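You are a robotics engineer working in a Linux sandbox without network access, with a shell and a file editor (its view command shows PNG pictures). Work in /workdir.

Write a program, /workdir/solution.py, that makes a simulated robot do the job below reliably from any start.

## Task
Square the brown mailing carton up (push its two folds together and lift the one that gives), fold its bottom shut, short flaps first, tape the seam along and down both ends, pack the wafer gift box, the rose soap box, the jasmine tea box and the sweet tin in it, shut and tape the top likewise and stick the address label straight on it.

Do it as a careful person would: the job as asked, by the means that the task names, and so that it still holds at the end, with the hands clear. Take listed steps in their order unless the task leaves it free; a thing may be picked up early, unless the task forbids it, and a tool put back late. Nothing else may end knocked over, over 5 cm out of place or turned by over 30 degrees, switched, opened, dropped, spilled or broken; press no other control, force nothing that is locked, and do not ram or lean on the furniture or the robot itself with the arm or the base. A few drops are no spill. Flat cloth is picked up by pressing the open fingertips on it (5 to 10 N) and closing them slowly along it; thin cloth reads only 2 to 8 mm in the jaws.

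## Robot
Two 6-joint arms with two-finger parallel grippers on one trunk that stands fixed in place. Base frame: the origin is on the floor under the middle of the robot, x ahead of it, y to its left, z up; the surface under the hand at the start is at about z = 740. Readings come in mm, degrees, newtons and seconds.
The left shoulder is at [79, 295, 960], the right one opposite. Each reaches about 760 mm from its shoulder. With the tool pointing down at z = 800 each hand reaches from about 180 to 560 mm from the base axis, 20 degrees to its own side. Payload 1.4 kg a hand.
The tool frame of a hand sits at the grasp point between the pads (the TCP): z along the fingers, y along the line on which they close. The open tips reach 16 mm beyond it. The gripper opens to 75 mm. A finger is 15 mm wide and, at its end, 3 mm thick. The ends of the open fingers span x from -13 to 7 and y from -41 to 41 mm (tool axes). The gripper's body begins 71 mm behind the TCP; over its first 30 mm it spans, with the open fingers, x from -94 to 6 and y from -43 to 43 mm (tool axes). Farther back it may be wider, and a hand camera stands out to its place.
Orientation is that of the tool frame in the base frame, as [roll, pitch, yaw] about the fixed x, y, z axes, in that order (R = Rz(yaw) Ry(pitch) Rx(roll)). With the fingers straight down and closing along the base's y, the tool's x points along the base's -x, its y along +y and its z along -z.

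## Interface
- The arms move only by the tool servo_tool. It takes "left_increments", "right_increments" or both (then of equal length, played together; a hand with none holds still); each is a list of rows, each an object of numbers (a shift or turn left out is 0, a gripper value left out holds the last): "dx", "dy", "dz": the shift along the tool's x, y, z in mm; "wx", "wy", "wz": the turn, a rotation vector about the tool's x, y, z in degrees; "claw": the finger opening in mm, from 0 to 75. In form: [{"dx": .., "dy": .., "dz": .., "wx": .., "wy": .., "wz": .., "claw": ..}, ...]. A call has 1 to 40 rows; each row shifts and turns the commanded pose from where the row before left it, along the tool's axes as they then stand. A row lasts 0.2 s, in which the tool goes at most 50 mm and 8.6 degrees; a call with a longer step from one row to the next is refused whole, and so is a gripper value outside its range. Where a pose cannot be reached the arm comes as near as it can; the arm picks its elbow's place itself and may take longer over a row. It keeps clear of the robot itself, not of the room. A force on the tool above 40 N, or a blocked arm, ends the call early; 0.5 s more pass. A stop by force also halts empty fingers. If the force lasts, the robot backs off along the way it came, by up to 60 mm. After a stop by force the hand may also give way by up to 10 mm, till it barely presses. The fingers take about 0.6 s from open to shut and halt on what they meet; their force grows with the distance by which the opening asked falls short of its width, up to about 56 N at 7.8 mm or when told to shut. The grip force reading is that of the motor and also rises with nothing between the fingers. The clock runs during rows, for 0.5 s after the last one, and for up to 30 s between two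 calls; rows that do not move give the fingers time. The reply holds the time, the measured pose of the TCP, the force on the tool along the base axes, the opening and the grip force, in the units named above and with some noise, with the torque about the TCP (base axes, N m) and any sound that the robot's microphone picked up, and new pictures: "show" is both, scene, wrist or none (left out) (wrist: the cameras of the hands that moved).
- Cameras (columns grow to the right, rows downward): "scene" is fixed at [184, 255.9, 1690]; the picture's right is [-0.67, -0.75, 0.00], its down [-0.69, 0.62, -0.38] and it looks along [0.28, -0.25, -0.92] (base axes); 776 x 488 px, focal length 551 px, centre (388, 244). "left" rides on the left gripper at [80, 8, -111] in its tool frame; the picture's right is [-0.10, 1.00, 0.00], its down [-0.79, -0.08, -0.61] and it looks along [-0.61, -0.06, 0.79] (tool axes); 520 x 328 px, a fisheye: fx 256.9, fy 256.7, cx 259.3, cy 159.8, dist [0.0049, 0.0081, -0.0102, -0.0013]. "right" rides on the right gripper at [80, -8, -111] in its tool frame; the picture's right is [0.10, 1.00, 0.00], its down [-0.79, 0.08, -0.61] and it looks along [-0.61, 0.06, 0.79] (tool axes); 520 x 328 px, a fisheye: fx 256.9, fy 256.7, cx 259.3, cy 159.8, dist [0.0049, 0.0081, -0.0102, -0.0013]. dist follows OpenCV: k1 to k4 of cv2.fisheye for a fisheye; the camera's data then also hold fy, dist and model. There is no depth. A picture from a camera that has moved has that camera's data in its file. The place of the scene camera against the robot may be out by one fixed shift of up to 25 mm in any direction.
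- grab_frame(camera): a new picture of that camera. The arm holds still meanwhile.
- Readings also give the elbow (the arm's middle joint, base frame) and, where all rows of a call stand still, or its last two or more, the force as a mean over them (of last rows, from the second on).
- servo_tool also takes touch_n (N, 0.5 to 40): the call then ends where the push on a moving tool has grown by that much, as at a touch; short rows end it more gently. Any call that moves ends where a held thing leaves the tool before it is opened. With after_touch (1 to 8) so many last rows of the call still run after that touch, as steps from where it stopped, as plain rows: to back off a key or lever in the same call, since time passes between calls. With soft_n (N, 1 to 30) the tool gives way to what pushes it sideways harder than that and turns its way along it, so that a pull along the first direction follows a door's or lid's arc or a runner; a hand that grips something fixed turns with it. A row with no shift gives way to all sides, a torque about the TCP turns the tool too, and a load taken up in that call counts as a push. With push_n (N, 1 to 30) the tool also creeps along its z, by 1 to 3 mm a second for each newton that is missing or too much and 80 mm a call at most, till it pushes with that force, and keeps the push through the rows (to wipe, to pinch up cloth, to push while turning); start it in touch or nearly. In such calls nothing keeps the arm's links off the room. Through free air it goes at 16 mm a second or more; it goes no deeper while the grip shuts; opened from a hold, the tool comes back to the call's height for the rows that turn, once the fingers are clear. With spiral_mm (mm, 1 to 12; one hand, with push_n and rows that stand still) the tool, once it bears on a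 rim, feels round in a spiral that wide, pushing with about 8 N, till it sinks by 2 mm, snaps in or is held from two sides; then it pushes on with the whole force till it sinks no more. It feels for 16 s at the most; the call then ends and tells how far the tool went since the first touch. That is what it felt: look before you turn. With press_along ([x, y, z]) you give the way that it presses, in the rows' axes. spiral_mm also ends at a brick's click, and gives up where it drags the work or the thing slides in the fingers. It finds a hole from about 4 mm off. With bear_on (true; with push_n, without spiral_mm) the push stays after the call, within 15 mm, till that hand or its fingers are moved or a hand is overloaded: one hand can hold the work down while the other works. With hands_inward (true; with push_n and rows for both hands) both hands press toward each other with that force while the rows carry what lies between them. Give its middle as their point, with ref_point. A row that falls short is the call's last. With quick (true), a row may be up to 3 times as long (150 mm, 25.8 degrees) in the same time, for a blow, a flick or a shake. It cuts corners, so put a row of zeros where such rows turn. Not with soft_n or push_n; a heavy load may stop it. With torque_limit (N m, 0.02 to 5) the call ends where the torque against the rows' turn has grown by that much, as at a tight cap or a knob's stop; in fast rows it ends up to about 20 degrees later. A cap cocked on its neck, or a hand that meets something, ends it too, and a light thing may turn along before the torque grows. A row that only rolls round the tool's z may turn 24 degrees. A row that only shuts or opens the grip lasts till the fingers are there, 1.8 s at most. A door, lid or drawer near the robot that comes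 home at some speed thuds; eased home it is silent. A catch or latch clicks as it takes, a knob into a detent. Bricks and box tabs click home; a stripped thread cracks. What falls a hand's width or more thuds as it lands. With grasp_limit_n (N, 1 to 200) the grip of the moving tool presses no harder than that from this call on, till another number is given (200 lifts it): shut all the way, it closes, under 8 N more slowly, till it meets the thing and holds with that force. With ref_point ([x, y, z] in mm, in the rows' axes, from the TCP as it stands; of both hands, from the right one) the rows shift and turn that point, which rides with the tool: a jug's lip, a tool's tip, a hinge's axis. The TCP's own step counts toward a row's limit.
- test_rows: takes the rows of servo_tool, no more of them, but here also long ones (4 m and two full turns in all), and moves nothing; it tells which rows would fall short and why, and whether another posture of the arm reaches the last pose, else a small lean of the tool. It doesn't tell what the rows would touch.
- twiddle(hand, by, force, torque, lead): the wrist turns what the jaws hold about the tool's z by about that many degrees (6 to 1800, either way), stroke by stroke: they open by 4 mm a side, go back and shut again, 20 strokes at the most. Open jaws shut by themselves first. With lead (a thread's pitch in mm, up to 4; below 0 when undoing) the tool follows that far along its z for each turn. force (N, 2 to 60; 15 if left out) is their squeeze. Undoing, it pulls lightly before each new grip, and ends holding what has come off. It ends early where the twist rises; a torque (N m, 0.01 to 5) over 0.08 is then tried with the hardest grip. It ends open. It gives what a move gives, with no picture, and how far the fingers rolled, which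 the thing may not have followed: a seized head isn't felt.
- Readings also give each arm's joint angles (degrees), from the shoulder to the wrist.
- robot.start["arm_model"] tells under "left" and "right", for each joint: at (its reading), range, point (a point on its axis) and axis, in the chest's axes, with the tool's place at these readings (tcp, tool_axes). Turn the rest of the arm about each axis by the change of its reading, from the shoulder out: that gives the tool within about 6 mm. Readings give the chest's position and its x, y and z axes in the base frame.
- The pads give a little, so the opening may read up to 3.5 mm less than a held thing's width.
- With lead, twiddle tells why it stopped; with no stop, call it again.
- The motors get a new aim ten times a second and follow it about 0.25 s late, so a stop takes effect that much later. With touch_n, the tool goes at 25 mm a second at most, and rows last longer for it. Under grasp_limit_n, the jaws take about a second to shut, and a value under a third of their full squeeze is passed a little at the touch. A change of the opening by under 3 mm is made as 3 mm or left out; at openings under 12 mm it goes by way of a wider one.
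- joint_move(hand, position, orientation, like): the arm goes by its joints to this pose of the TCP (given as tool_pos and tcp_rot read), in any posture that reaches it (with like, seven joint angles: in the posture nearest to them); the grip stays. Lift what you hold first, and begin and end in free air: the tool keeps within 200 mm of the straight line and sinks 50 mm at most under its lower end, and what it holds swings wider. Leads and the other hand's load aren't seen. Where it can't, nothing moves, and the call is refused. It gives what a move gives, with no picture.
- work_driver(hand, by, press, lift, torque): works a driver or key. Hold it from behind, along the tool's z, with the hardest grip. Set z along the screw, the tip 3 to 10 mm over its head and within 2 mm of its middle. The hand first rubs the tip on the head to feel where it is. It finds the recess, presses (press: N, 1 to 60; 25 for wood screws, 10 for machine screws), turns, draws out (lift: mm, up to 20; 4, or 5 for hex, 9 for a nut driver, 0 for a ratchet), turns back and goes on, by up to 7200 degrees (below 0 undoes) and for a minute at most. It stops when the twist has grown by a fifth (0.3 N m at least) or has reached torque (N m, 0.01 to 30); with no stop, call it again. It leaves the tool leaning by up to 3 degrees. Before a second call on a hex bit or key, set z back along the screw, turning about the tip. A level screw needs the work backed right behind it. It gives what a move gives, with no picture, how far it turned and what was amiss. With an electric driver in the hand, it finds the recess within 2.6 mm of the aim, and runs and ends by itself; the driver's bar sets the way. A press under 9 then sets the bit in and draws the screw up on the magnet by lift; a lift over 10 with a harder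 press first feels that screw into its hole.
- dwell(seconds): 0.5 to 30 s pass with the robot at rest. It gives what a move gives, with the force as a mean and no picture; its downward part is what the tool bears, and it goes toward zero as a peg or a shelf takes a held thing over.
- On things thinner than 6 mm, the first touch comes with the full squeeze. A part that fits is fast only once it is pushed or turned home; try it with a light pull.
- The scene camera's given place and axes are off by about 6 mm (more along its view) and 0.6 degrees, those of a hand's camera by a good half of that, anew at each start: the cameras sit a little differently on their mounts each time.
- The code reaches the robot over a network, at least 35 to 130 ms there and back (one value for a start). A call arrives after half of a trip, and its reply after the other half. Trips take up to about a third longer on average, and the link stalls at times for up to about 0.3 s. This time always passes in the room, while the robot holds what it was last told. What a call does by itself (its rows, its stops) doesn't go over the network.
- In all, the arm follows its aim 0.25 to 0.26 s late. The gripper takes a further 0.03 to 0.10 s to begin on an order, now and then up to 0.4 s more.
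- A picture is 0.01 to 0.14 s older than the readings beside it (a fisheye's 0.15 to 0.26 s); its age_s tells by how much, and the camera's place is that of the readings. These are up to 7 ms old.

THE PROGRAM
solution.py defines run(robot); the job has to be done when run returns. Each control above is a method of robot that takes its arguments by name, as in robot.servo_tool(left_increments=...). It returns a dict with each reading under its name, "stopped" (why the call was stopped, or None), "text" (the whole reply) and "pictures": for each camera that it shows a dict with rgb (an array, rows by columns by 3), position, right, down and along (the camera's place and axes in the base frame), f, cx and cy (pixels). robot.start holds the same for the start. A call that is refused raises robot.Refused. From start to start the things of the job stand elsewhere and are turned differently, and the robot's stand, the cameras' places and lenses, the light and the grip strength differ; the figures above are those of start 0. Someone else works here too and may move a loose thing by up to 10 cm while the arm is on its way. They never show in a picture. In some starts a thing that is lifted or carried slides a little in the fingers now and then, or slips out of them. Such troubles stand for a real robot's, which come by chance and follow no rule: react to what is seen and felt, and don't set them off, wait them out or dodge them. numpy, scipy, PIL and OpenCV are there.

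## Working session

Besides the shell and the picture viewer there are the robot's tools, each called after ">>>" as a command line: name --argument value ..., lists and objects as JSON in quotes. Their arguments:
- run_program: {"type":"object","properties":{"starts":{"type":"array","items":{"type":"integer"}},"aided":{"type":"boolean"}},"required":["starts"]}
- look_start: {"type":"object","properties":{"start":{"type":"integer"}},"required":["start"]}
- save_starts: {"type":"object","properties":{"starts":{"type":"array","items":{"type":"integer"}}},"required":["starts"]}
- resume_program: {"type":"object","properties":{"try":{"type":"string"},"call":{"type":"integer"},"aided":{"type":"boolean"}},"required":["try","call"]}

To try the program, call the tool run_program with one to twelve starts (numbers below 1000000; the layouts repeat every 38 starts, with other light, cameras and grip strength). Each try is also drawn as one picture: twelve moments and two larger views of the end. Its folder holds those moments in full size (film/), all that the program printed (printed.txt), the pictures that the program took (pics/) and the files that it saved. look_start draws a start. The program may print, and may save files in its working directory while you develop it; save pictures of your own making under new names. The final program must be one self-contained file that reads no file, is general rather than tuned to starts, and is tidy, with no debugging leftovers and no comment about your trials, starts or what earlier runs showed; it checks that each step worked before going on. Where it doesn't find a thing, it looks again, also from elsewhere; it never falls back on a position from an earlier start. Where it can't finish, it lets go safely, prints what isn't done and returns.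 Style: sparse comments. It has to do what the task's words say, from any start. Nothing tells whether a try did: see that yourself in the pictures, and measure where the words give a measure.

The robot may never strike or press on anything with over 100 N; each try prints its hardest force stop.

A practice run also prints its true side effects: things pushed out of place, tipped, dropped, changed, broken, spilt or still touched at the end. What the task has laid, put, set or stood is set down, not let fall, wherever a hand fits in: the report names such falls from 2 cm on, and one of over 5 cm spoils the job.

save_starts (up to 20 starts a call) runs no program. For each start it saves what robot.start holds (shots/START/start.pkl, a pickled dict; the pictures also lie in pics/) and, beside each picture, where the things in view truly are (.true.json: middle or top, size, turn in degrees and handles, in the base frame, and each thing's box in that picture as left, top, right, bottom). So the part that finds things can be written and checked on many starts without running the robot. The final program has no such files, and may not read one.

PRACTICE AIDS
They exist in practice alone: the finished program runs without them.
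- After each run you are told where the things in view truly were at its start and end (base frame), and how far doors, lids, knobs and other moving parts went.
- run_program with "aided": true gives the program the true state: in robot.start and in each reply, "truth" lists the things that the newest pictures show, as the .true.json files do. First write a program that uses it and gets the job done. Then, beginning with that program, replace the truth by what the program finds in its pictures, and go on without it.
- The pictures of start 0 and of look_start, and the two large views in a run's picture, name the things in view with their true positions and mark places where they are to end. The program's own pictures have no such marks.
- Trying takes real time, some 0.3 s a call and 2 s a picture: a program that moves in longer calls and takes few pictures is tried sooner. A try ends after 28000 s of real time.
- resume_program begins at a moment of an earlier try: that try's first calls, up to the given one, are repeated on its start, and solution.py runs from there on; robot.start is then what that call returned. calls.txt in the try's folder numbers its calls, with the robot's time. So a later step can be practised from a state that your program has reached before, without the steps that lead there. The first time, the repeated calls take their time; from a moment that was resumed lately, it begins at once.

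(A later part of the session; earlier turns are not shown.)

```bash
cd /workdir && cat src/carton.py
```

```text
# ---------------------------------------------------------------- making up the carton

WORK_YAW = 20
LOOSE = (8, 10, 10, 10, 10)
FOLDS = ((0, 0, 0, 0), (0, 85, 0, 85), (0, 85, 0, 0), (0, 0, 0, 85), (35, 88, 0, 88), (0, 88, 45, 88), (45, 88, 45, 88))
FLAT_MIDDLE = vec(0, -HALF_W, 0)


def shut_carton(end):
    return carton_shape(end, (90,) * 4, (2, 6, 1, 6, 1))


class Folder(Bench):
    """Erects the carton, folds its flaps and turns it."""

    flat_spot = None

    def find_spot(self):
        """A place within good reach of both hands where the carton can be turned round."""
        circle = rz(np.arange(0, 360, 15))[:, :, 0]

        def rate(p):
            room = min(self.elbow_room(p[None], "flat carton", *LIES) - 135, self.on_table(p + 90 * circle))
            crowd = sum(self.room.gap(p[None], 135, self.room.solids.keys() - {name}) < 0 for name in GOODS)
            return min(room, 20) + 3 * min(room, 0) - 3 * crowd - 0.12 * norm((p - (410, -50, TABLE)) * (1, 0.6, 1))

        self.spot = placed(*max(vec(*product(range(330, 500, 10), range(-260, 80, 10), [TABLE])), key=rate)[:2], WORK_YAW)

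    def find_flat_spot(self):
        """A place for the flat carton where both hands get at its folds. The way there is kept free."""
        F = self.eyes.places["flat carton"]
        things = {name: self.footprint(name, T) for name, T in self.eyes.places.items() if name != "flat carton"}

        def needed(G):
            return [block(G, (-30, -325, -50), (95, 185, 50))] + [
                block(blend(F, G, s), (-127, -255, -50), (127, 105, 50)) for s in (0.5, 1)]

        def cost(G):
            blocks = needed(G)
            gaps = {name: min(block_gap(b, points).min() for b in blocks) for name, points in things.items()}
            overhang = -self.on_table(apply(G, [(-75, 125, 0), (-75, -275, 0)]))
            overlap = max(0, overhang, 5 - gaps["feeder"], 5 - gaps.get("leaflet", 5))
            return (norm((apply(G, FLAT_MIDDLE) - (405, -70, TABLE)) * (1, 0.6, 1)) + 3 * abs(heading(G))
                    + 30 * sum(gaps[name] < 0 for name in GOODS) + 20 * overlap)

        grid = product(range(315, 481, 15), range(-310, 31, 20), (0, -8, 8, -16))
        self.flat_spot = min((placed(*p) @ pose(-FLAT_MIDDLE) for p in grid), key=cost)
        if cost(F) < cost(self.flat_spot) + 45:
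            self.flat_spot = F
        self.reserved = needed(self.flat_spot)

    def slide_flat(self):
        """Drags the flat carton to its place under the fingertips."""
        arms = self.arms

        def paths(option):
            x, y, lean = option
            ways = {}
            for h in HANDS:
                T = blend(F, self.flat_spot, np.linspace(0, 1, 6)) @ tips(FLAT_MIDDLE + (x, y + 95 * SIDE[h], 10), down(0, lean, -20 * SIDE[h]))
                way = (T[-1] - T[0])[:3, 3]
                way /= max(norm(way), 10)
                ways[h] = np.array([raised(T[0], 45), raised(T[0], 6), pressing(h, T[0], -5 * UP),
                                    *(pressing(h, shifted(P, 7 * way), 2.5 * way - 5 * UP) for P in T),
                                    pressing(h, T[-1], -4 * UP), raised(T[-1], 45)])
            return ways

        for _ in range(4):
            self.park(*HANDS)
            F = self.look("flat carton")
            if near(F @ pose(FLAT_MIDDLE), self.flat_spot @ pose(FLAT_MIDDLE), 12, 4):
                return
            ways = paths(choose(product((0, 40, 80, -40), (0, 60, -60), (8, 25)),
                                lambda o: arms.ease_both(paths(o), ("table", "flat carton"), 0), "slide the carton"))
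            for h in HANDS:
                arms.travel(h, ways[h][0], claw=0)
            for part in (np.s_[1:3], np.s_[3:-2], np.s_[-2:]):
                arms.move({h: ways[h][part] for h in HANDS}, speed=60, rest=1)
            self.note("flat carton", self.flat_spot)
        self.park(*HANDS)
        self.look("flat carton")

    def packing_spot(self):
        """The work spot, with the carton's long side facing the right shoulder."""
        x, y = self.spot[:2, 3]
        return placed(x, y, atan(y + 300, x - 60) - 3)

    def carton(self, *shapes):
        """Looks at the carton with the hands out of the way."""
        self.note("carton", self.eyes.places["carton"], *shapes)
        self.park(*HANDS)
        return self.look("carton")

    def flaps(self, end):
        """How far the far, left, near and right flaps are folded in."""
        shape = self.eyes.shapes["carton"]
        self.carton(shape, shut_carton(end), *(carton_shape(end, a, LOOSE, shape.angles[0]) for a in FOLDS))
        return self.eyes.shapes["carton"].angles[1:]

    def square_up(self):
        """The carton only gives if the fingertips push level with its creases, so the jaws are opened to suit."""
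        arms = self.arms
        fold = {LEFT: HALF_L, RIGHT: -HALF_L - 2 * HALF_W}
        crease = {LEFT: 3.5, RIGHT: 8.0}
        level = dict.fromkeys(HANDS, 0.0)
        slide = 70

        def opening(h, style):
            return max(crease[h] / sin(style[1]) - 6, 0)

        def finger(h, style, inward, z=0, angle=0):
            (x, roll, lean), r, late = style, opening(h, style) / 2 + 3, max(angle - 30, 0) / 60
            inward, roll = inward + SIDE[h] * slide * late, roll + (38 - roll) * late
            if h == RIGHT:
                inward, z = inward + 2 * HALF_W * (1 - cos(angle)), z + 2 * HALF_W * sin(angle) - angle / 6
            elif late:
                z += 4
            at = (x, fold[h] - SIDE[h] * (inward - r * cos(roll)), level[h] + z + r * sin(roll))
            return F @ tips(at, down(0, lean * late, -SIDE[h] * roll))

        def pushing(h, inward, angle, force):
            T = finger(h, style[h], inward, 0, angle)
            return pressing(h, T, -SIDE[h] * force * F[:3, 1] - 2 * UP * (angle <= 30 * (h == LEFT)))

        def rate(h, style):
            poses = [finger(h, style, -14), finger(h, style, 5), finger(h, style, 0, 0, 90)]
            room = arms.ease(h, poses, ("table", "flat carton"), opening(h, style), other=False)
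            return min(room, 8) - 0.1 * abs(style[1] - 22) - 0.05 * abs(style[2])

        def styles(x):
            return {h: max(product([x], (16, 22, 30), (0, 15, -15)), key=lambda s: rate(h, s)) for h in HANDS}

        def span():
            return (arms.at(LEFT) - arms.at(RIGHT))[:3, 3] @ F[:3, 1]

        if "carton" in self.eyes.places:
            return True
        for _ in range(4):
            F = planned = self.eyes.places["flat carton"]
            style = choose(map(styles, (0, 15, -15, 30, -30)), lambda s: min(rate(h, s[h]) for h in HANDS), "get at the folds", 4)
            for h in HANDS:
                arms.travel(h, finger(h, style[h], -14, 60), claw=opening(h, style[h]), rest=1)
            F = self.look("flat carton")
            if near(F, planned, 15, 5) and all(near(arms.aim[h], finger(h, style[h], -14, 60), 40, 10) for h in HANDS):
                break
        arms.move({h: [finger(h, style[h], -14, z) for z in (50, 12)] for h in HANDS})
        arms.move({h: pressing(h, finger(h, style[h], -14, -2), -3 * UP) for h in HANDS}, speed=40, rest=1)
        level = {h: (arms.at(h) - finger(h, style[h], 0))[2, 3] for h in HANDS}
        arms.move({h: [pushing(h, 0, 0, 0), pushing(h, 10, 0, 2)] for h in HANDS}, speed=40, rest=1)
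        flat = span()
        arms.move({h: [pushing(h, 5, a, n) for a, n in ((10, 5), (22, 9), (30, 13))] for h in HANDS}, speed=70, rest=1)
        print('level', level, 'gave', flat - span())
        if flat - span() < 21:
            arms.move({h: [pushing(h, 0, 0, 0), finger(h, style[h], -14, 60)] for h in HANDS}, speed=70)
            raise Trouble("the carton did not give")
        arms.move({h: [pushing(h, 3, a, n) for a, n in ((45, 8), (60, 5), (75, 4), (90, 3))] for h in HANDS}, speed=70)
        self.forget("flat carton")
        self.reserved = []
        self.note("carton", F @ pose((0, -slide, 0)), carton_shape("lying"))
        self.break_creases(style[RIGHT][0], style[RIGHT][2], level[RIGHT])

    def break_creases(self, x, lean, level):
        """Presses the opened carton over the other way, so that it springs back to square."""
        arms, F = self.arms, self.eyes.places["carton"]

        def corner(angle, force, above=0):
            roll = np.interp(angle, (90, 135), (35, 14))
            y = -HALF_L - 2 * HALF_W * cos(angle) + 38 - 24 * cos(roll)
            z = level + 2 * BOARD + 2 * HALF_W * sin(angle) - 22 * sin(roll) + above
            return pressing(RIGHT, F @ tips((x, y, z), down(0, lean, roll)), force * (0.25 * sin(angle) ** 4 * F[:3, 1] - UP))

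        arms.go(RIGHT, corner(88, 0, 8), claw=44, speed=60, rest=1)
        arms.go(RIGHT, [corner(90, 5), corner(94, 11)], speed=60)
        arms.go(LEFT, shifted(arms.at(LEFT), F[:3, :3] @ vec(0, 45, 50)), speed=80)
        self.note("carton", F, carton_shape("lying", shear=10))
        self.park(LEFT)
        arms.go(RIGHT, [corner(a, n) for a, n in ((108, 11), (122, 10), (135, 9))], speed=70, rest=20)
        arms.go(RIGHT, [corner(a, n) for a, n in ((128, 5), (115, 4), (100, 2), (90, 0))] + [corner(85, 0, 45)], speed=90)
        self.note("carton", F, carton_shape("lying", leeway=(15, 1, 1, 1, 1)))

    def stand_up(self, end):
        """Takes the lying carton by its upper near flap, and stands it on its far end at the work spot."""
        arms, F = self.arms, self.carton()
        lying, standing = self.eyes.shapes["carton"], carton_shape(end, leeway=(15, 3, 3, 3, 3))
        if lying.end == end:
            return True
        heel = vec(RIM[end] - WALL / 2, 0, 0)
        spot = self.spot if end == "bottom" else self.packing_spot()
        upright = spot @ pose((-OUT_W, 0, 0), ry(90)) @ pose(-heel)
        shear = lying.angles[0]

        def pinch(body, bend, slant, y, out=0):
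            z = vec(cos(slant), sin(slant), 0)
            hinge = body @ pose((-WALL / 2, y + 2 * HALF_W * sin(shear), 2 * HALF_W * cos(shear) + 1.5 * BOARD), ry(bend))
            return hinge @ pose((-58 - out, 0, 0), axes(z, np.sign(slant) * np.cross(z, UP)))

        def path(steep, slant, y):
            first, last = pinch(F, steep, slant, y), pinch(upright, 0, slant, y)
            poses = []
            for s, lift in zip((0, 0.15, 0.3, 0.5, 0.7, 0.85, 1), (15, 15, 20, 30, 35, 35, 35)):
                bend = max(steep - 90 * s, 3)
                yaw = s * wrap(heading(spot) - heading(F))
                T = pinch(F @ pose(UP * lift, rz(yaw)) @ about(heel, ry(90 * s)), bend, slant, y)
                T[:2, 3] = blend(first, last, s)[:2, 3]
                poses.append(T)
            return poses + [last]

        def entry(steep, slant, y):
            T = pose(pinch(F, 0, slant, y)[:3, 3], pinch(F, steep, slant, y)[:3, :3])
            return [shifted(T, F[:3, :3] @ vec(x, 0, z)) for x, z in ((-40, 70), (-40, 16), (-3, 12))]

        def leave(steep, slant, y):
            return pose(pinch(upright, -2, slant, y, 42)[:3, 3], pinch(upright, -30, slant, y)[:3, :3])

        def rate(option):
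            y, steep, slant, hand = option
            way = steep, -SIDE[hand] * slant, y
            return arms.ease(hand, entry(*way) + path(*way) + [leave(*way)], ("carton",), 60, other=False)

        y, steep, slant, hand = choose(product((0, -20, 20), (25, 35, 45), (45, 32, 58), (RIGHT, LEFT)), rate, "stand the carton up", 4)
        way = steep, -SIDE[hand] * slant, y
        arms.travel(hand, entry(*way)[0], claw=60)
        arms.go(hand, entry(*way)[1:], speed=70)
        if not 0.8 < arms.grip(hand, 0) < 9:
            arms.go(hand, entry(*way)[::-1], claw=60, speed=70)
            raise Trouble("the flap is not in the fingers")
        self.note("carton", F, lying, standing)
        arms.go(hand, path(*way)[:-1], speed=120, turn=25)
        arms.go(hand, path(*way)[-1], speed=40, rest=1)
        arms.grip(hand, 55)
        arms.go(hand, leave(*way), speed=120)
        self.note("carton", spot, standing, lying)

    def fold_short(self, end):
        """Both hands pinch the short flaps to square the carton, then push them far enough in that they stay level."""
        arms, S = self.arms, self.eyes.places["carton"]
        hinge, deepest = RIM[end] - BOARD, 148 if end == "bottom" else 140
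        shear = self.eyes.shapes["carton"].angles[0]

        def finger(h, lean, angle, opening, frame=self.spot, shear=0):
            roll, r = np.interp(angle, (0, 45), (0, 20)), 50
            out = BOARD / 2 + np.interp(opening, (0, 8), (0, BOARD / 2))
            at = (-28, SIDE[h] * (HALF_L - r * sin(angle) + out * cos(angle)) - 28 * sin(shear), hinge + r * cos(angle) + out * sin(angle))
            return frame @ tips(at, down(shear, lean, -SIDE[h] * roll)) @ pose((0, -SIDE[h] * opening / 2, 0))

        def folding(h, angle, force):
            return pressing(h, finger(h, lean, angle, 30), force * (self.spot[:3, :3] @ vec(0, -SIDE[h] * cos(angle), -sin(angle))))

        def above(h, lean):
            return raised(finger(h, lean + 20 * (end == "bottom"), 0, 0, S, shear), 44)

        def rate(lean):
            return arms.ease_both({h: np.array([above(h, lean)] + [finger(h, lean, a, 30) for a in (0, 30, 60, 90, deepest)])
                                   for h in HANDS}, ("carton",), 30)

        lean = choose((10, 15, 20, 25, 30, 0), rate, "fold the short flaps")
        for h in (RIGHT, LEFT):
            arms.travel(h, above(h, lean), claw=70)
        arms.move({h: finger(h, lean, 0, 0, S, shear) for h in HANDS}, speed=100)
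        arms.move(dict(arms.aim), claw=0)
        arms.move({h: finger(h, lean, 0, 0) for h in HANDS}, speed=70, rest=1)
        self.note("carton", self.spot, carton_shape(end, (0, 85, 0, 85), LOOSE))
        arms.move({h: finger(h, lean, 0, 20) for h in HANDS}, claw=30, rest=2)
        stages = (8, 4), (18, 8), (35, 9), (60, 8), (90, 7), (115, 7), (135, 7), (deepest, 7)
        arms.move({h: [folding(h, *stage) for stage in stages] for h in HANDS}, speed=50, rest=40)
        arms.move({h: [finger(h, lean, 100, 30), raised(finger(h, lean + 20, 60, 30), 80)] for h in HANDS}, speed=120)

    def fold_long(self, end):
        """The long flaps jam on short ones that stand proud, so the right hand keeps those down till the left one
        has turned the far flap well over them. The left hand then steadies the carton, and ends holding both flaps."""
        arms, S = self.arms, self.eyes.places["carton"]
        far, close = (min(a, 58) * (a > 10) for a in self.eyes.shapes["carton"].angles[1::2])
        along = {LEFT: 84, RIGHT: 34}

        def finger(h, angle, roll, opening, r=54, inward=0, downward=0, lean=50):
            x, z = HALF_W - r * sin(angle) + BOARD * cos(angle), RIM[end] + r * cos(angle) + BOARD * sin(angle)
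            T = S @ pose((SIDE[h] * x, along[h], z), ry(-roll)) @ tips((-SIDE[h] * opening / 2, 0, 6), down(-90 * SIDE[h], lean))
            return pressing(h, T, S[:3, :3] @ vec(-SIDE[h] * inward, -SIDE[h] * 0.3 * inward, -downward))

        def folding(h, angle, roll, opening, r, force=9):
            return finger(h, angle, roll, opening, r, force * cos(angle), force * sin(angle))

        def twisting(lean, angle, inward=0, downward=4.5):
            T = finger(LEFT, angle, angle, BOARD, 52, inward, 0, lean)
            return pressing(LEFT, T, -downward * UP, apply(inv(T) @ S, (0, 60, RIM[end])))

        def astride(h, opening, force):
            T = shifted(finger(h, 90, 0, opening, HALF_W - opening / 2), -15 * S[:3, 1])
            return [raised(T, 16), pressing(h, T, -force * UP)]

        def plan(option):
            lean, roll = option
            stages = (12, 60, 54), (30, 60, 54), (50, 56, 52), (70, 53, 48), (90, 54, 45), (90, 60, 45)
            return (lean, S @ tips([(-32, 0, RIM[end] + 100), (-46, 0, RIM[end] - 14)], down(0, vec(25, 14), roll)),
                    {LEFT: np.array([twisting(lean, b, 9 * cos(a), 1.5) for a, b, r in stages]),
                     RIGHT: np.array([folding(RIGHT, a, 15, 30, r) for a, b, r in stages])})

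        def rate(option):
            lean, hold, paths = plan(option)
            first = {LEFT: np.array([twisting(lean, a, 0, 0) for a in (0, 45)]), RIGHT: hold}
            return min(arms.ease_both(first, ("carton",), 30), arms.ease_both(paths, ("carton",), 30))

        def height(h):
            return apply(inv(S) @ arms.at(h), (-2, 0, 16))[2] - RIM[end]

        lean, hold, paths = plan(choose(product((63, 58, 52), (0, 5)), rate, "fold the long flaps", 2))
        pinch = twisting(lean, far, 0, 0)
        arms.travel(LEFT, pinch @ pose(-50 * UP), claw=50 - far / 4)
        arms.go(LEFT, pinch, speed=80)
        if not 0.8 < arms.grip(LEFT, 0) < 9:
            raise Trouble("the flap is not in the fingers")
        if max(far, close) < 35:
            arms.go(LEFT, twisting(lean, 0, 0, 0), speed=60, turn=25)
            arms.travel(RIGHT, hold[0], claw=75)
            arms.go(RIGHT, hold[1], speed=120)
            arms.go(LEFT, [twisting(lean, a) for a in (5, 20, 33, 45)], speed=60, turn=25)
            arms.go(RIGHT, hold[0], speed=150)
        arms.go(LEFT, [twisting(lean, max(a, far)) for a in (45, 60)], speed=60, turn=25)
        arms.travel(RIGHT, raised(finger(RIGHT, 0, 15, BOARD), 45), claw=50)
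        arms.go(RIGHT, finger(RIGHT, 0, 15, BOARD), speed=100)
        arms.go(RIGHT, finger(RIGHT, 0, 15, 30), claw=30, speed=30)
        arms.move(paths, speed=60, turn=25, rest=2)
        pic('scene')
        if height(RIGHT) > 38:
            raise Trouble("the long flaps jam")
        arms.go(LEFT, [folding(LEFT, 62, 50, 32, 54, 7), folding(LEFT, 71, 20, 32, 53, 10)], claw=32, speed=80)
        arms.go(LEFT, [folding(LEFT, 78, 0, 42, 53, 12), folding(LEFT, 88, 0, 42, 53, 13)], claw=42, speed=60, rest=10)
        pic('scene')
        arms.go(RIGHT, [raised(finger(RIGHT, 90, 15, 30, 45), 14), *astride(RIGHT, 26, 12)], claw=26, speed=80, rest=5)
        pic('scene')
        arms.go(LEFT, [raised(finger(LEFT, 90, 0, 42), 8), *astride(LEFT, 36, 14)], claw=36, speed=80, rest=3)
        away = astride(RIGHT, 26, 0)[0]
        arms.go(RIGHT, [away, shifted(away, S[:3, :3] @ vec(0, -70, 50))], speed=100)
        pic('scene')
        self.note("carton", S, shut_carton(end))
        if height(LEFT) > 20:
            raise Trouble("the long flaps are not down")

    def squeeze(self, middles, leans, half, force, roll, wide=0, hover=70):
        """Both hands' paths for pressing on opposite walls while the middle between them moves."""
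        paths = {}
        for h in HANDS:
            def finger(k, out=0):
                return middles[k] @ tips((0, SIDE[h] * (half + 3 + out), 0), down(0, leans[h][k], -SIDE[h] * roll))

            pressed = [pressing(h, finger(k), -SIDE[h] * force * T[:3, 1]) for k, T in enumerate(middles)]
            paths[h] = np.array([raised(finger(0, 20 + wide), hover), finger(0, 20 + wide), finger(0, 3), *pressed,
                                 finger(-1, 20), raised(finger(-1, 30), 25)])
        return paths

    def carry(self, paths):
        for h in HANDS:
            self.arms.travel(h, paths[h][0], claw=0)
        self.arms.move({h: p[1] for h, p in paths.items()}, speed=120)
        self.arms.move({h: p[2:-2] for h, p in paths.items()}, speed=70, turn=30, rest=1)
        self.arms.move({h: p[-2:] for h, p in paths.items()}, speed=120)

    def turn(self, yaw):
        """Turns the carton at the work spot till it heads that way. A squeeze sets it square to the fingers."""
        for _ in range(8):
            S, shape = self.carton(), self.eyes.shapes["carton"]
            height = min(RIM[shape.end] - 30, 135)
            roll, hover = (22, 70) if shape.angles[1] > 70 else (35, 115)
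            wanted = wrap(yaw - heading(S) - 30) + 30
            if abs(wanted) < 12 and near(S, self.spot, 35, 360):
                self.note("carton", S @ pose(R=rz(180 * (cos(yaw) < 0))))
                return True

            def stroke(option):
                _, line, first, last, half = option
                lines = np.linspace(first, last, 8)
                middles = pose(np.linspace(S[:3, 3], self.spot[:3, 3], 8) + height * UP, rz(lines))
                leans = {h: 8 - 0.45 * SIDE[h] * lines for h in HANDS}
                return self.squeeze(middles, leans, half, 7, roll, (half + 25) / cos(first - line) - half - 25, hover)

            options = []
            for quarter, limit in product(range(4), (46, 40, 34, 28)):
                line = wrap(heading(S) + 90 * quarter)
                first, last = np.clip((line, line + wanted), -limit, limit)
                if abs(first - line) < (36 if quarter % 2 else 28):
                    options.append((abs(line + wanted - last), line, first, last, OUT_W if quarter % 2 else OUT_L))
            option = choose(sorted(options, key=lambda o: o[0] + 0.1 * abs(o[1])),
                            lambda o: self.arms.ease_both(stroke(o), ("carton",), 0), "turn the carton", 3)
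            self.carry(stroke(option))
            self.note("carton", pose(self.spot[:3, 3], rz(option[3] - option[1]) @ S[:3, :3]))
        raise Trouble("the carton will not turn")

    def tip_over(self):
        """Lifts the carton by the near top corners of its ends, so that it swings, and lays it on its far side."""
        self.carton()
        if self.eyes.shapes["carton"].end != "bottom":
            return True
        self.turn(WORK_YAW)
        S = self.eyes.places["carton"]
        outcomes = carton_shape("tipped"), carton_shape("top"), shut_carton("bottom")
        pivot, edge = vec(-56, 0, 146), vec(OUT_W, 0, 0)
        tilts, lifts = vec(0, 8, 20, 35, 50, 62, 75, 90), (0, 3, 6, 10, 10, 2, 0, 0)

        def swing(option):
            leans, yaw, back = option
            goal = pose(self.spot[:3, 3], rz(yaw)) @ pose((-back, 0, 0))
            middles = [blend(S, goal, min(tilt / 50, 1)) @ pose(apply(about(edge, ry(tilt)), pivot) + lift * UP)
                       for tilt, lift in zip(tilts, lifts)]
            leans = dict.fromkeys(HANDS, np.interp(tilts, (0, 50, 90), leans))
            return self.squeeze(middles, leans, OUT_L, 9, 28), goal @ pose((OUT_W + HALF_TUBE, 0, 0))

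        paths, lying = swing(choose(product(((30, -10, 0), (25, 0, 10), (20, 10, 20)), (15, 0, -15, -30), (170,)),
                                    lambda o: self.arms.ease_both(swing(o)[0], ("carton",), 0), "turn the carton over"))
        self.note("carton", S, *outcomes[::-1])
        self.carry(paths)
        self.note("carton", lying, *outcomes)
```

```bash
cd /workdir && cat src/bench.py && diff /tmp/src_061/bench.py src/bench.py
```

```text
# ---------------------------------------------------------------- finding, picking and placing

def stance(hand, x, y, z, yaw, lean, roll):
    return pose((x, y * SIDE[hand], z), down(yaw * SIDE[hand], lean, roll * SIDE[hand]))


AHEAD, INWARD, OUTWARD = (270, 150, 950, -10, 0, 0), (400, 310, 985, -75, 12, 15), (350, 130, 965, 35, 0, -25)
PARKED = (290, 420, 985, 0, 0, -20)
BESIDE = ((380, 420, 985, 5, 5, -22), (400, 470, 985, 20, 10, -25))
ELSEWHERE = (PARKED, (330, 250, 1040, -25, 0, -15), (240, 560, 960, 20, -25, 0), (480, 330, 1020, 0, 10, -15))


def near(A, B, distance, angle):
    return np.all(np.less(apart(A, B), (distance, angle)))


class Bench:
    """Knows where the things on the table are, and moves them about."""

    def __init__(self, robot):
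        self.robot, self.room = robot, Room()
        self.arms = Arms(robot, self.room)
        self.eyes = Eyes(robot, self.arms)
        self.table = self.spot = None
        self.reserved, self.homes = [], {}

    def note(self, name, T, *shapes):
        """Remembers a thing's place, with its likeliest shape first."""
        if shapes:
            self.eyes.shapes[name], self.eyes.doubts[name] = shapes[0], shapes
        self.eyes.places[name], self.room.solids[name] = T, self.eyes.shapes[name].blocks(T)

    def forget(self, name):
        del self.eyes.places[name], self.room.solids[name]
        self.eyes.doubts[name] = LIES.get(name)

    def park(self, *hands, place=PARKED):
        for h in hands:
            if not near(self.arms.aim[h], stance(h, *place), 5, 5):
                self.arms.travel(h, stance(h, *place), claw=None if self.arms.load[h] else 75, rest=1)

    def survey(self):
        """Looks over the table from several postures, and learns from that where everything is."""
        readings = []
        for left, right in ((AHEAD, AHEAD), (INWARD, OUTWARD), (OUTWARD, INWARD), (PARKED, PARKED)):
            self.arms.move({LEFT: stance(LEFT, *left), RIGHT: stance(RIGHT, *right)}, claw=75, rest=2, show="wrist")
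            readings.append(self.arms.reading)
        self.take_stock(readings)
        for name, T in list(self.eyes.places.items()):
            self.note(name, T)
        for name in SHAPES.keys() - self.eyes.places.keys() - {"leaflet"}:
            self.look(name)
        return True

    def take_stock(self, readings):
        arms, eyes = self.arms, self.eyes
        eyes.learn_mounts(readings)

        def views():
            return [eyes.view("scene", readings[-1])] + [eyes.view(h, r) for r in readings for h in HANDS]

        if not any(eyes.locate("flat carton", [view]) for view in views()):
            raise Trouble("the carton is not to be seen")
        eyes.learn_colours(views())
        eyes.learn_flaws(views(), (32, 24, 16, 10, 6))
        for name in SHAPES:
            eyes.locate(name, views(), eyes.places.get(name))
        eyes.learn_flaws(views(), (8, 5, 3, 2, 2))
        arms.aim = {h: arms.at(h) for h in HANDS}
        self.table = eyes.table_outline(views())

    def glance(self, name, cameras=("scene", *HANDS), guess=None):
        views = [self.eyes.view(camera) for camera in cameras]
        found = self.eyes.locate(name, views, self.eyes.places.get(name) if guess is None else guess)
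        if found:
            self.note(name, found["T"])
        return found

    def look(self, name, cameras=("scene", *HANDS), guess=None):
        """Where a thing is now. If it does not show from here, the free hands look from elsewhere."""
        found = self.glance(name, cameras, guess)
        for place in ELSEWHERE:
            if found:
                break
            self.park(*(h for h in HANDS if not self.arms.load[h]), place=place)
            found = self.glance(name, guess=guess) or self.eyes.locate(name, [self.eyes.view(c) for c in ("scene", *HANDS)])
        if not found:
            raise Trouble("the %s is not to be seen" % name)
        self.note(name, found["T"])
        return found["T"]

    def look_round(self):
        self.park(*HANDS)
        for name in (*LIES, "feeder"):
            if name in self.eyes.places or name == "gun":
                self.glance(name)

    def on_table(self, points):
        inward = unit(np.roll(self.table, -1, 0) - self.table)[:, ::-1] * (-1, 1)
        return (points[..., :2] @ inward.T - (self.table * inward).sum(1)).min((-1, -2))

    def elbow_room(self, points, *skip):
        return self.room.gap(points + 30 * UP, 0, ("table", "robot", *skip))

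    def footprint(self, name, T):
        corners = self.eyes.shapes[name].outline
        outline = np.vstack([np.linspace(a, b, int(norm(b - a) / 30) + 1, endpoint=False)
                             for a, b in zip(corners, np.roll(corners, 1, 0))] + [corners.mean(0)])
        return apply(T, np.c_[outline, np.zeros(len(outline))])

    def out_of_way(self, name, T):
        """How far a thing here is from the space that the carton needs."""
        points = self.footprint(name, T)
        return np.min([norm(points - self.spot[:3, 3]) - 135] + [block_gap(b, points) for b in self.reserved], (0, -1))

    def room_for(self, name, T):
        points = self.footprint(name, T)
        return np.min([self.on_table(points), self.elbow_room(points, name), self.out_of_way(name, T)], 0)

    def gape(self, name):
        return min(self.eyes.shapes[name].width + 34, 75)

    def grip_ease(self, name, hand, tools):
        return self.arms.ease(hand, np.stack([tools, raised(tools, 70)], -3), (name,), self.gape(name), other=False)

    def pick(self, name, plan, alone=True):
        """For the thing's place, plan gives the hand, its grip in the thing's frame, and how far to lift."""
        arms = self.arms
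        for _ in range(5):
            planned, shape = self.eyes.places[name], self.eyes.shapes[name]
            hand, grip, lift = plan(planned)
            if alone:
                self.park(OTHER[hand])
            arms.travel(hand, raised(planned @ grip, 70), claw=75, rest=1)
            seen = self.look(name, ("scene", hand))
            if not near(seen, planned, 20, 10) or self.eyes.shapes[name] is not shape:
                continue
            if not near(arms.aim[hand], planned @ grip, 75, 5):
                arms.travel(hand, raised(seen @ grip, 70))
            arms.go(hand, raised(seen @ grip, 42), claw=self.gape(name), speed=100)
            arms.settle(hand, seen @ grip, 2.5)
            if near(arms.at(hand), seen @ grip, 7, 6) and -5 < arms.grip(hand, 0, grasp_limit_n=shape.squeeze) - shape.width < 12:
                arms.load[hand] = dict(shape.load(grip), name=name, taken=seen)
                self.homes.setdefault(name, seen)
                self.forget(name)
                arms.go(hand, raised(seen @ grip, lift), speed=100)
                return hand
            arms.grip(hand, 75)
            arms.go(hand, raised(seen @ grip, 70), speed=100)
            self.look(name, ("scene", hand))
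        raise Trouble("the %s cannot be gripped" % name)

    def put(self, hand, T, drag=False):
        arms, load = self.arms, self.arms.load[hand]
        name, goal = load["name"], T @ load["grip"]
        if drag:
            arms.go(hand, raised(goal, 6), speed=60, turn=25)
        else:
            arms.travel(hand, raised(goal, 60))
            arms.settle(hand, raised(goal, 14), 4)
        arms.load[hand] = None
        arms.go(hand, raised(arms.aim[hand], -7 if drag else -15), speed=50, rest=1)
        arms.grip(hand, self.gape(name))
        if T[2, 2] > 0.99:
            self.note(name, T, self.eyes.shapes[name])
            return arms.go(hand, raised(goal, 70), speed=150)
        clear = goal @ pose(-45 * UP)
        arms.go(hand, [clear, raised(clear, 110)], speed=80)
        self.park(hand)

    def grips(self, name, askew=False):
        """Grips in the thing's frame that keep clear of it, with what speaks against each."""
        shape = self.eyes.shapes[name]
        slants = [(-30, -20, -10, 0, 10, 20, 30), (-24, -12, 0, 12, 24)] if askew else [[0], [0]]
        hold, turn, lean, roll, skew = np.array(list(product(range(len(shape.holds)), shape.turns, (-15, 0, 12, 25, 38, 50), *slants))).T
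        grips = tips(np.array(shape.holds)[hold], down(skew + turn * (hold == 0), lean, roll))
        grips = pose(R=rz(turn * (hold > 0))) @ grips
        balls = hand_balls(RIGHT, self.gape(name))
        clear = np.min([block_gap(b, apply(grips, balls[:, :3])) - balls[:, 3] for b in shape.blocks(pose())], (0, -1)) > -3
        return grips[clear], (0.3 * hold + np.abs(lean - 12) / 200 + 1.5 * askew + (roll ** 2 + skew ** 2) / 900)[clear]

    def plan_shift(self, name, T, wanted):
        """The first of the cheapest series of regrips that ends at a wanted place, or that tips a fallen thing over."""
        tipped = self.eyes.shapes[name].tipped
        places = placed(*np.mgrid[100:700:35, -700:560:35, 0:360:15].reshape(3, -1))
        crowded = worry(self.room_for(name, places) / 3 - (4 if tipped is None else 10), 5)
        places, crowded = places[crowded < np.inf], crowded[crowded < np.inf]
        if tipped is None:
            places, crowded = np.vstack([places, [self.homes.get(name, T)]]), np.r_[crowded, 3]
            to_go = crowded + wanted(places)
        else:
            places, crowded, to_go = np.vstack([places, places @ tipped]), np.r_[crowded, crowded], np.r_[crowded + np.inf, crowded]
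        ways = [(h, grip, cost, worry(self.grip_ease(name, h, places @ grip))) for h in HANDS for grip, cost in zip(*self.grips(name))]
        for _, _, cost, strain in ways * 3:
            to_go = np.minimum(to_go, crowded + strain + 1 + cost + (strain + to_go).min())
        far = norm(places[:, :2, 3] - T[:2, 3]) + 1.5 * norm(rotvec(T[:3, :3].T @ places[:, :3, :3]))
        to_go += far / 1500
        moves = [(cost + worry(self.grip_ease(name, h, T @ grip)) + strain + to_go, places, h, grip, False) for h, grip, cost, strain in ways]
        close = (far < 130) & (places[:, 2, 2] > 0.99)
        grips, costs = self.grips(name, askew=True)
        for h in HANDS if close.any() else ():
            first = costs + worry(self.grip_ease(name, h, T @ grips))
            moves += [(first[k] + worry(self.grip_ease(name, h, places[close] @ grips[k])) + to_go[close], places[close], h, grips[k], True)
                      for k in np.argsort(first)[:25]]
        totals, places, hand, grip, drag = min(moves, key=lambda move: move[0].min())
        print('   shift', name, hand, 'drag' * drag, 'cost %.1f' % totals.min(), np.int_(T[:2, 3]), int(heading(T)), '->', np.int_(places[totals.argmin()][:2, 3]), int(heading(places[totals.argmin()])), 'z', grip[:3, 2])
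        if totals.min() == np.inf:
            raise Trouble("no room or reach to move the " + name)
        return hand, grip, places[totals.argmin()], drag

    def bring(self, name, wanted):
        """Moves a thing till it lies on its proper face at a place that costs little. Grips that are askew only drag it."""
        def plan(T):
            hand, grip, *move[:] = self.plan_shift(name, T, wanted)
            return hand, grip, 6 if move[1] else 60

        move = []
        for moves in range(7):
            T = self.look(name)
            if self.eyes.shapes[name].tipped is None and wanted(T[None])[0] < 0.7 + 0.6 * moves:
                return moves
            self.put(self.pick(name, plan), *move)
        raise Trouble("the %s cannot be brought to its place" % name)

    def let_go(self):
        """Backs off, puts down what is held, and parks the hands."""
        arms = self.arms
        for h in (RIGHT, LEFT):
            with suppress(Trouble):
                opening = min(arms.opening(h) + 16, 75) if arms.shut[h] and not arms.load[h] else None
                arms.go(h, arms.at(h), claw=opening)
                if self.room.gap(*arms.balls(h), ("robot",)) < 60:
                    ways = [raised(arms.at(h) @ pose(-back * UP), up) for back, up in ((25, 40), (45, 10), (0, 45), (20, 0))]
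                    arms.go(h, choose(ways, lambda T: arms.motors(h, T)[1], "back off", 1), speed=80)
        for h in (LEFT, RIGHT):
            with suppress(Trouble):
                if arms.load[h] and "taken" in arms.load[h]:
                    self.put(h, arms.load[h]["taken"])
                self.park(h)
        for h in HANDS:
            with suppress(Trouble):
                self.park(h)
            arms.jump(h, stance(h, *PARKED))
10a11
> BESIDE = ((380, 420, 985, 5, 5, -22), (400, 470, 985, 20, 10, -25))
38c39
<     def park(self, *hands):
---
>     def park(self, *hands, place=PARKED):
40,41c41,42
<             if not near(self.arms.aim[h], stance(h, *PARKED), 5, 5):
<                 self.arms.travel(h, stance(h, *PARKED), claw=None if self.arms.load[h] else 75, rest=1)
---
>             if not near(self.arms.aim[h], stance(h, *place), 5, 5):
>                 self.arms.travel(h, stance(h, *place), claw=None if self.arms.load[h] else 75, rest=1)
86,88c87
<             for h in HANDS:
<                 if not self.arms.load[h]:
<                     self.arms.travel(h, stance(h, *place), claw=75, rest=1)
---
>             self.park(*(h for h in HANDS if not self.arms.load[h]), place=place)
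```

```bash
cd /workdir && cat src/arms.py src/job.py; cat s.sh tr.sh
```

```text
# ---------------------------------------------------------------- moving

class Arms:
    """Turns poses into servo rows, and keeps track of what each hand was told and holds."""

    def __init__(self, robot, room):
        self.robot, self.room, self.reading = robot, room, robot.start
        self.flaws = dict.fromkeys(HANDS, (pose(), np.zeros(6)))
        self.aim = {h: self.at(h) for h in HANDS}
        self.sent = {h: read_pose(self.reading, h) for h in HANDS}
        self.load, self.shut = dict.fromkeys(HANDS), dict.fromkeys(HANDS, False)

    def zero_errors(self, hand, q):
        return self.flaws[hand][1] + wind_up(hand, q, -0.9 * UP, (-40, 0, -120))

    def truly(self, hand, motors):
        return self.flaws[hand][0] @ chain(hand, motors + self.zero_errors(hand, motors))[0]

    def motors(self, hand, T):
        """The motor angles that truly give these poses, and the degrees that they have to spare."""
        q, spare = solve(hand, inv(self.flaws[hand][0]) @ T)
        q = q - self.zero_errors(hand, q)
        return q, np.minimum(spare, np.minimum(q - Q_LOW, Q_HIGH - q).min(-1))

    def at(self, hand, reading=None):
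        return self.truly(hand, solve(hand, read_pose(reading or self.reading, hand))[0])

    def opening(self, hand):
        return self.reading[hand + "_opening"]

    def force(self, hand):
        return vec(*(self.reading.get(hand + "_mean force") or self.reading[hand + "_contact_force"]))

    def balls(self, hand, q=None, opening=None):
        on_tool = hand_balls(hand, self.opening(hand) if opening is None else opening)
        if self.load[hand]:
            on_tool = np.vstack([on_tool, self.load[hand]["balls"]])
        return arm_balls(hand, solve(hand, self.at(hand))[0] if q is None else q, on_tool)

    def ease(self, hand, poses, skip=(), opening=None, other=True):
        """How comfortably a hand takes a path, or each of many: spare degrees, or half the spare millimetres."""
        poses = np.array(poses, ndmin=3)
        paths = poses.reshape(-1, *poses.shape[-3:])
        spare = self.motors(hand, paths)[1].min(-1)
        able = spare > -6
        if able.any():
            balls = self.balls(hand, solve(hand, paths[able])[0], opening)
            gap = self.room.gap(*balls, skip)
            if other:
                gap = np.minimum(gap, balls_gap(balls, self.balls(OTHER[hand])) - 10)
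            spare[able] = np.minimum(spare[able], gap.min(-1) / 2)
        return spare.reshape(poses.shape[:-3])[()]

    def ease_both(self, paths, skip=(), opening=None):
        between = balls_gap(*(self.balls(h, solve(h, paths[h])[0], opening) for h in HANDS)).min()
        return min((between - 10) / 2, *(self.ease(h, paths[h], skip, opening, other=False) for h in HANDS))

    def command(self, hand, T):
        q = self.motors(hand, T)[0]
        if self.load[hand]:
            q = q + wind_up(hand, q, UP * self.load[hand]["weight"], self.load[hand]["middle"])
        return chain(hand, np.clip(q, Q_LOW, Q_HIGH))[0]

    def move(self, paths, speed=200, claw=None, rest=0, turn=40, **options):
        """Leads the hands together through their waypoints, at speed mm and turn degrees a second."""
        paths = {h: np.reshape(p, (-1, 4, 4)) for h, p in paths.items()}
        track = {h: [self.sent[h]] for h in paths}
        for k in range(max(map(len, paths.values()))):
            goal = {h: self.command(h, p[min(k, len(p) - 1)]) for h, p in paths.items()}
            steps = [np.divide(apart(track[h][-1], goal[h]), (speed * 0.2, turn * 0.2)) for h in paths]
            n = max(1, int(np.ceil(np.max(steps))))
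            for h in paths:
                track[h] += list(blend(track[h][-1], goal[h], np.arange(1, n + 1) / n))
        for h in paths:
            track[h] += track[h][-1:] * rest
            self.aim[h] = paths[h][-1]
        claw = claw if isinstance(claw, dict) else dict.fromkeys(paths, claw)
        for first in range(0, len(track[h]) - 1, 40):
            self.send({h: t[first:first + 41] for h, t in track.items()}, claw, options)

    def send(self, track, claw, options):
        rows = {}
        if not any(self.shut[h] for h in track):
            options = {"grasp_limit_n": 200, **options}
        for h, poses in track.items():
            steps = inv(np.array(poses[:-1])) @ np.array(poses[1:])
            values = np.hstack([steps[:, :3, 3], rotvec(steps[:, :3, :3])]).tolist()
            grip = {} if claw.get(h) is None else {"claw": float(claw[h])}
            self.shut[h] = grip["claw"] == 0 if grip else self.shut[h]
            rows[h + "_increments"] = [dict(zip(("dx", "dy", "dz", "wx", "wy", "wz"), v), **grip) for v in values]
        self.reading = reply = self.robot.servo_tool(**rows, **options)
        self.sent.update({h: poses[-1] for h, poses in track.items()})
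        cut_short = reply["stopped"] or "out of reach" in reply["text"] and "a pose was out of reach"
        if cut_short:
            for h in HANDS:
                self.sent[h], self.aim[h] = read_pose(reply, h), self.at(h)
        for h, load in self.load.items():
            if load and (self.opening(h) < load["width"] - 12 or "(%s hand): the held thing left" % h in reply["text"]):
                self.load[h] = None
                raise Trouble("the %s slipped out of the fingers" % load["name"])
        if cut_short:
            raise Trouble(cut_short)

    def go(self, hand, path, **options):
        self.move({hand: path}, **options)

    def grip(self, hand, opening, **options):
        self.go(hand, self.aim[hand], claw=opening, **options)
        return self.opening(hand)

    def settle(self, hand, T, within=1.5):
        """Goes to a pose and works off what friction leaves of the way."""
        self.go(hand, T, speed=100, rest=1)
        for _ in range(2):
            miss = T[:3, 3] - self.at(hand)[:3, 3]
            if norm(miss) > within:
                self.go(hand, shifted(self.aim[hand], np.clip(miss, -8, 8)), rest=1)

    def travel(self, hand, T, skip=(), margin=22, claw=None, rest=0):
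        """Goes to a pose by a way that keeps clear of everything."""
        start, goal = solve(hand, self.aim[hand])[0], solve(hand, T)[0]
        if self.motors(hand, T)[1] < -4:
            raise Trouble("the %s hand cannot reach its place" % hand)
        other = self.balls(OTHER[hand])
        opening = max(self.opening(hand), claw or 0)

        def gap(q):
            balls = self.balls(hand, q, opening)
            return np.minimum(self.room.gap(*balls, skip), balls_gap(balls, other) - 10)

        way = find_route(start, goal, gap, margin) or find_route(start, goal, gap, margin / 3)
        if way is None:
            raise Trouble("there is no clear way for the %s hand" % hand)
        fine = chain(hand, np.vstack([np.linspace(a, b, int(np.abs(a - b).max() * 2) + 2)
                                      for a, b in zip(way, way[1:])]))[0]
        steps = inv(fine[:-1]) @ fine[1:]
        pace = (36, 7) if self.load[hand] else (44, 7.6)
        rows = np.cumsum(np.maximum(norm(steps[:, :3, 3]) / pace[0], norm(rotvec(steps[:, :3, :3])) / pace[1]))
        marks = np.searchsorted(rows, np.linspace(0, rows[-1], int(rows[-1]) + 2)[1:-1])
        self.go(hand, [*fine[marks + 1], T], speed=248, turn=42.5, claw=claw, rest=rest)
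        read = read_pose(self.reading, hand)
        if not self.load[hand] and np.any(np.greater(apart(read, self.sent[hand]), (12, 5))):
            self.sent[hand] = read
            self.go(hand, T, rest=rest)

    def jump(self, hand, T):
        """Goes by the joints, which also makes the commanded pose certain again."""
        C = self.command(hand, T)
        with suppress(self.robot.Refused):
            angles = Rotation.from_matrix(C[:3, :3]).as_euler("xyz", degrees=True)
            self.reading = self.robot.joint_move(hand=hand, position=C[:3, 3].tolist(), orientation=angles.tolist())
            self.sent[hand], self.aim[hand] = C, T
            if self.reading["stopped"]:
                self.sent[hand], self.aim[hand] = read_pose(self.reading, hand), self.at(hand)


def worry(ease, enough=6):
    """A cost that grows as the ease falls short."""
    return np.where(ease > -4, (np.maximum(enough - ease, 0) / 5) ** 2, np.inf)


def choose(options, rate, what, enough=6):
    """The first option that rates well enough, or else the best one that will just do."""
    rated = []
    for option in options:
        rated.append((rate(option), option))
        if rated[-1][0] >= enough:
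            break
    score, option = max(rated, key=lambda pair: pair[0], default=(-99, None))
    if score < -4:
        raise Trouble("no room or reach to " + what)
    return option


# ---------------------------------------------------------------- the job

class Job(Labeller):
    """Each step looks first, and gives True once nothing is left for it to do."""

    def make_room(self):
        def cost(T):
            later = self.gun_cost(T) if name == "gun" else self.good_cost(name, T)
            return worry(self.out_of_way(name, T), 0) + np.minimum(later, 0.6)

        self.find_spot()
        self.find_flat_spot()
        for name in LIES:
            if name not in self.eyes.places or self.out_of_way(name, self.eyes.places[name]) < -2:
                self.bring(name, cost)
        self.slide_flat()
        return True

    def change_sides(self):
        return self.turn(heading(self.packing_spot()) + 180)

    def clear_off(self):
        self.park(*HANDS)
        return True

    def steps(self):
        packing = [("packing the " + name, self.pack, name) for name in GOODS]
        return [("finding the things", self.survey), ("making room", self.make_room),
                ("squaring the carton up", self.square_up), ("standing it on end", self.stand_up, "bottom"),
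                ("shutting and taping its bottom", self.seal, "bottom"),
                ("turning it over", self.tip_over), ("standing it on its bottom", self.stand_up, "top"),
                *packing[:2], ("turning it round", self.change_sides), *packing[2:],
                ("shutting and taping its top", self.seal, "top"), ("sticking the label on", self.label),
                ("putting the tape gun back", self.return_gun), ("taking the hands away", self.clear_off)]

    def finish(self, what, step, *args):
        for _ in range(10):
            try:
                if step(*args):
                    return True
            except (Trouble, self.robot.Refused) as trouble:
                print("While %s: %s." % (what, trouble))
                self.let_go()
        return False


def run(robot):
    job = Job(robot)
    steps = job.steps()
    while steps and job.finish(*steps[0]):
        del steps[0]
    if steps:
        job.let_go()
        print("Not done: %s." % ", ".join(step[0] for step in steps))
# s.sh RUN.START from to [width]
sh /workdir/o.sh $1 ${4:-150} | awk -v a=$2 -v b=$3 '/^#[0-9]/{n=substr($1,2)+0} n>=a&&n<=b' | sed 's/ \(rose\|wafer\|jasmine\|sweet\) [a-z]* *\[[^;]*;\?//g'
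for d in runs/$1_start*; do echo "## $d: $(grep -c '^=== .* done' $d/out.txt) steps, $(grep '^=== end' $d/out.txt)"; grep -E "TROUBLE|Error|Traceback" $d/out.txt | cut -c1-${2:-170}; done
```

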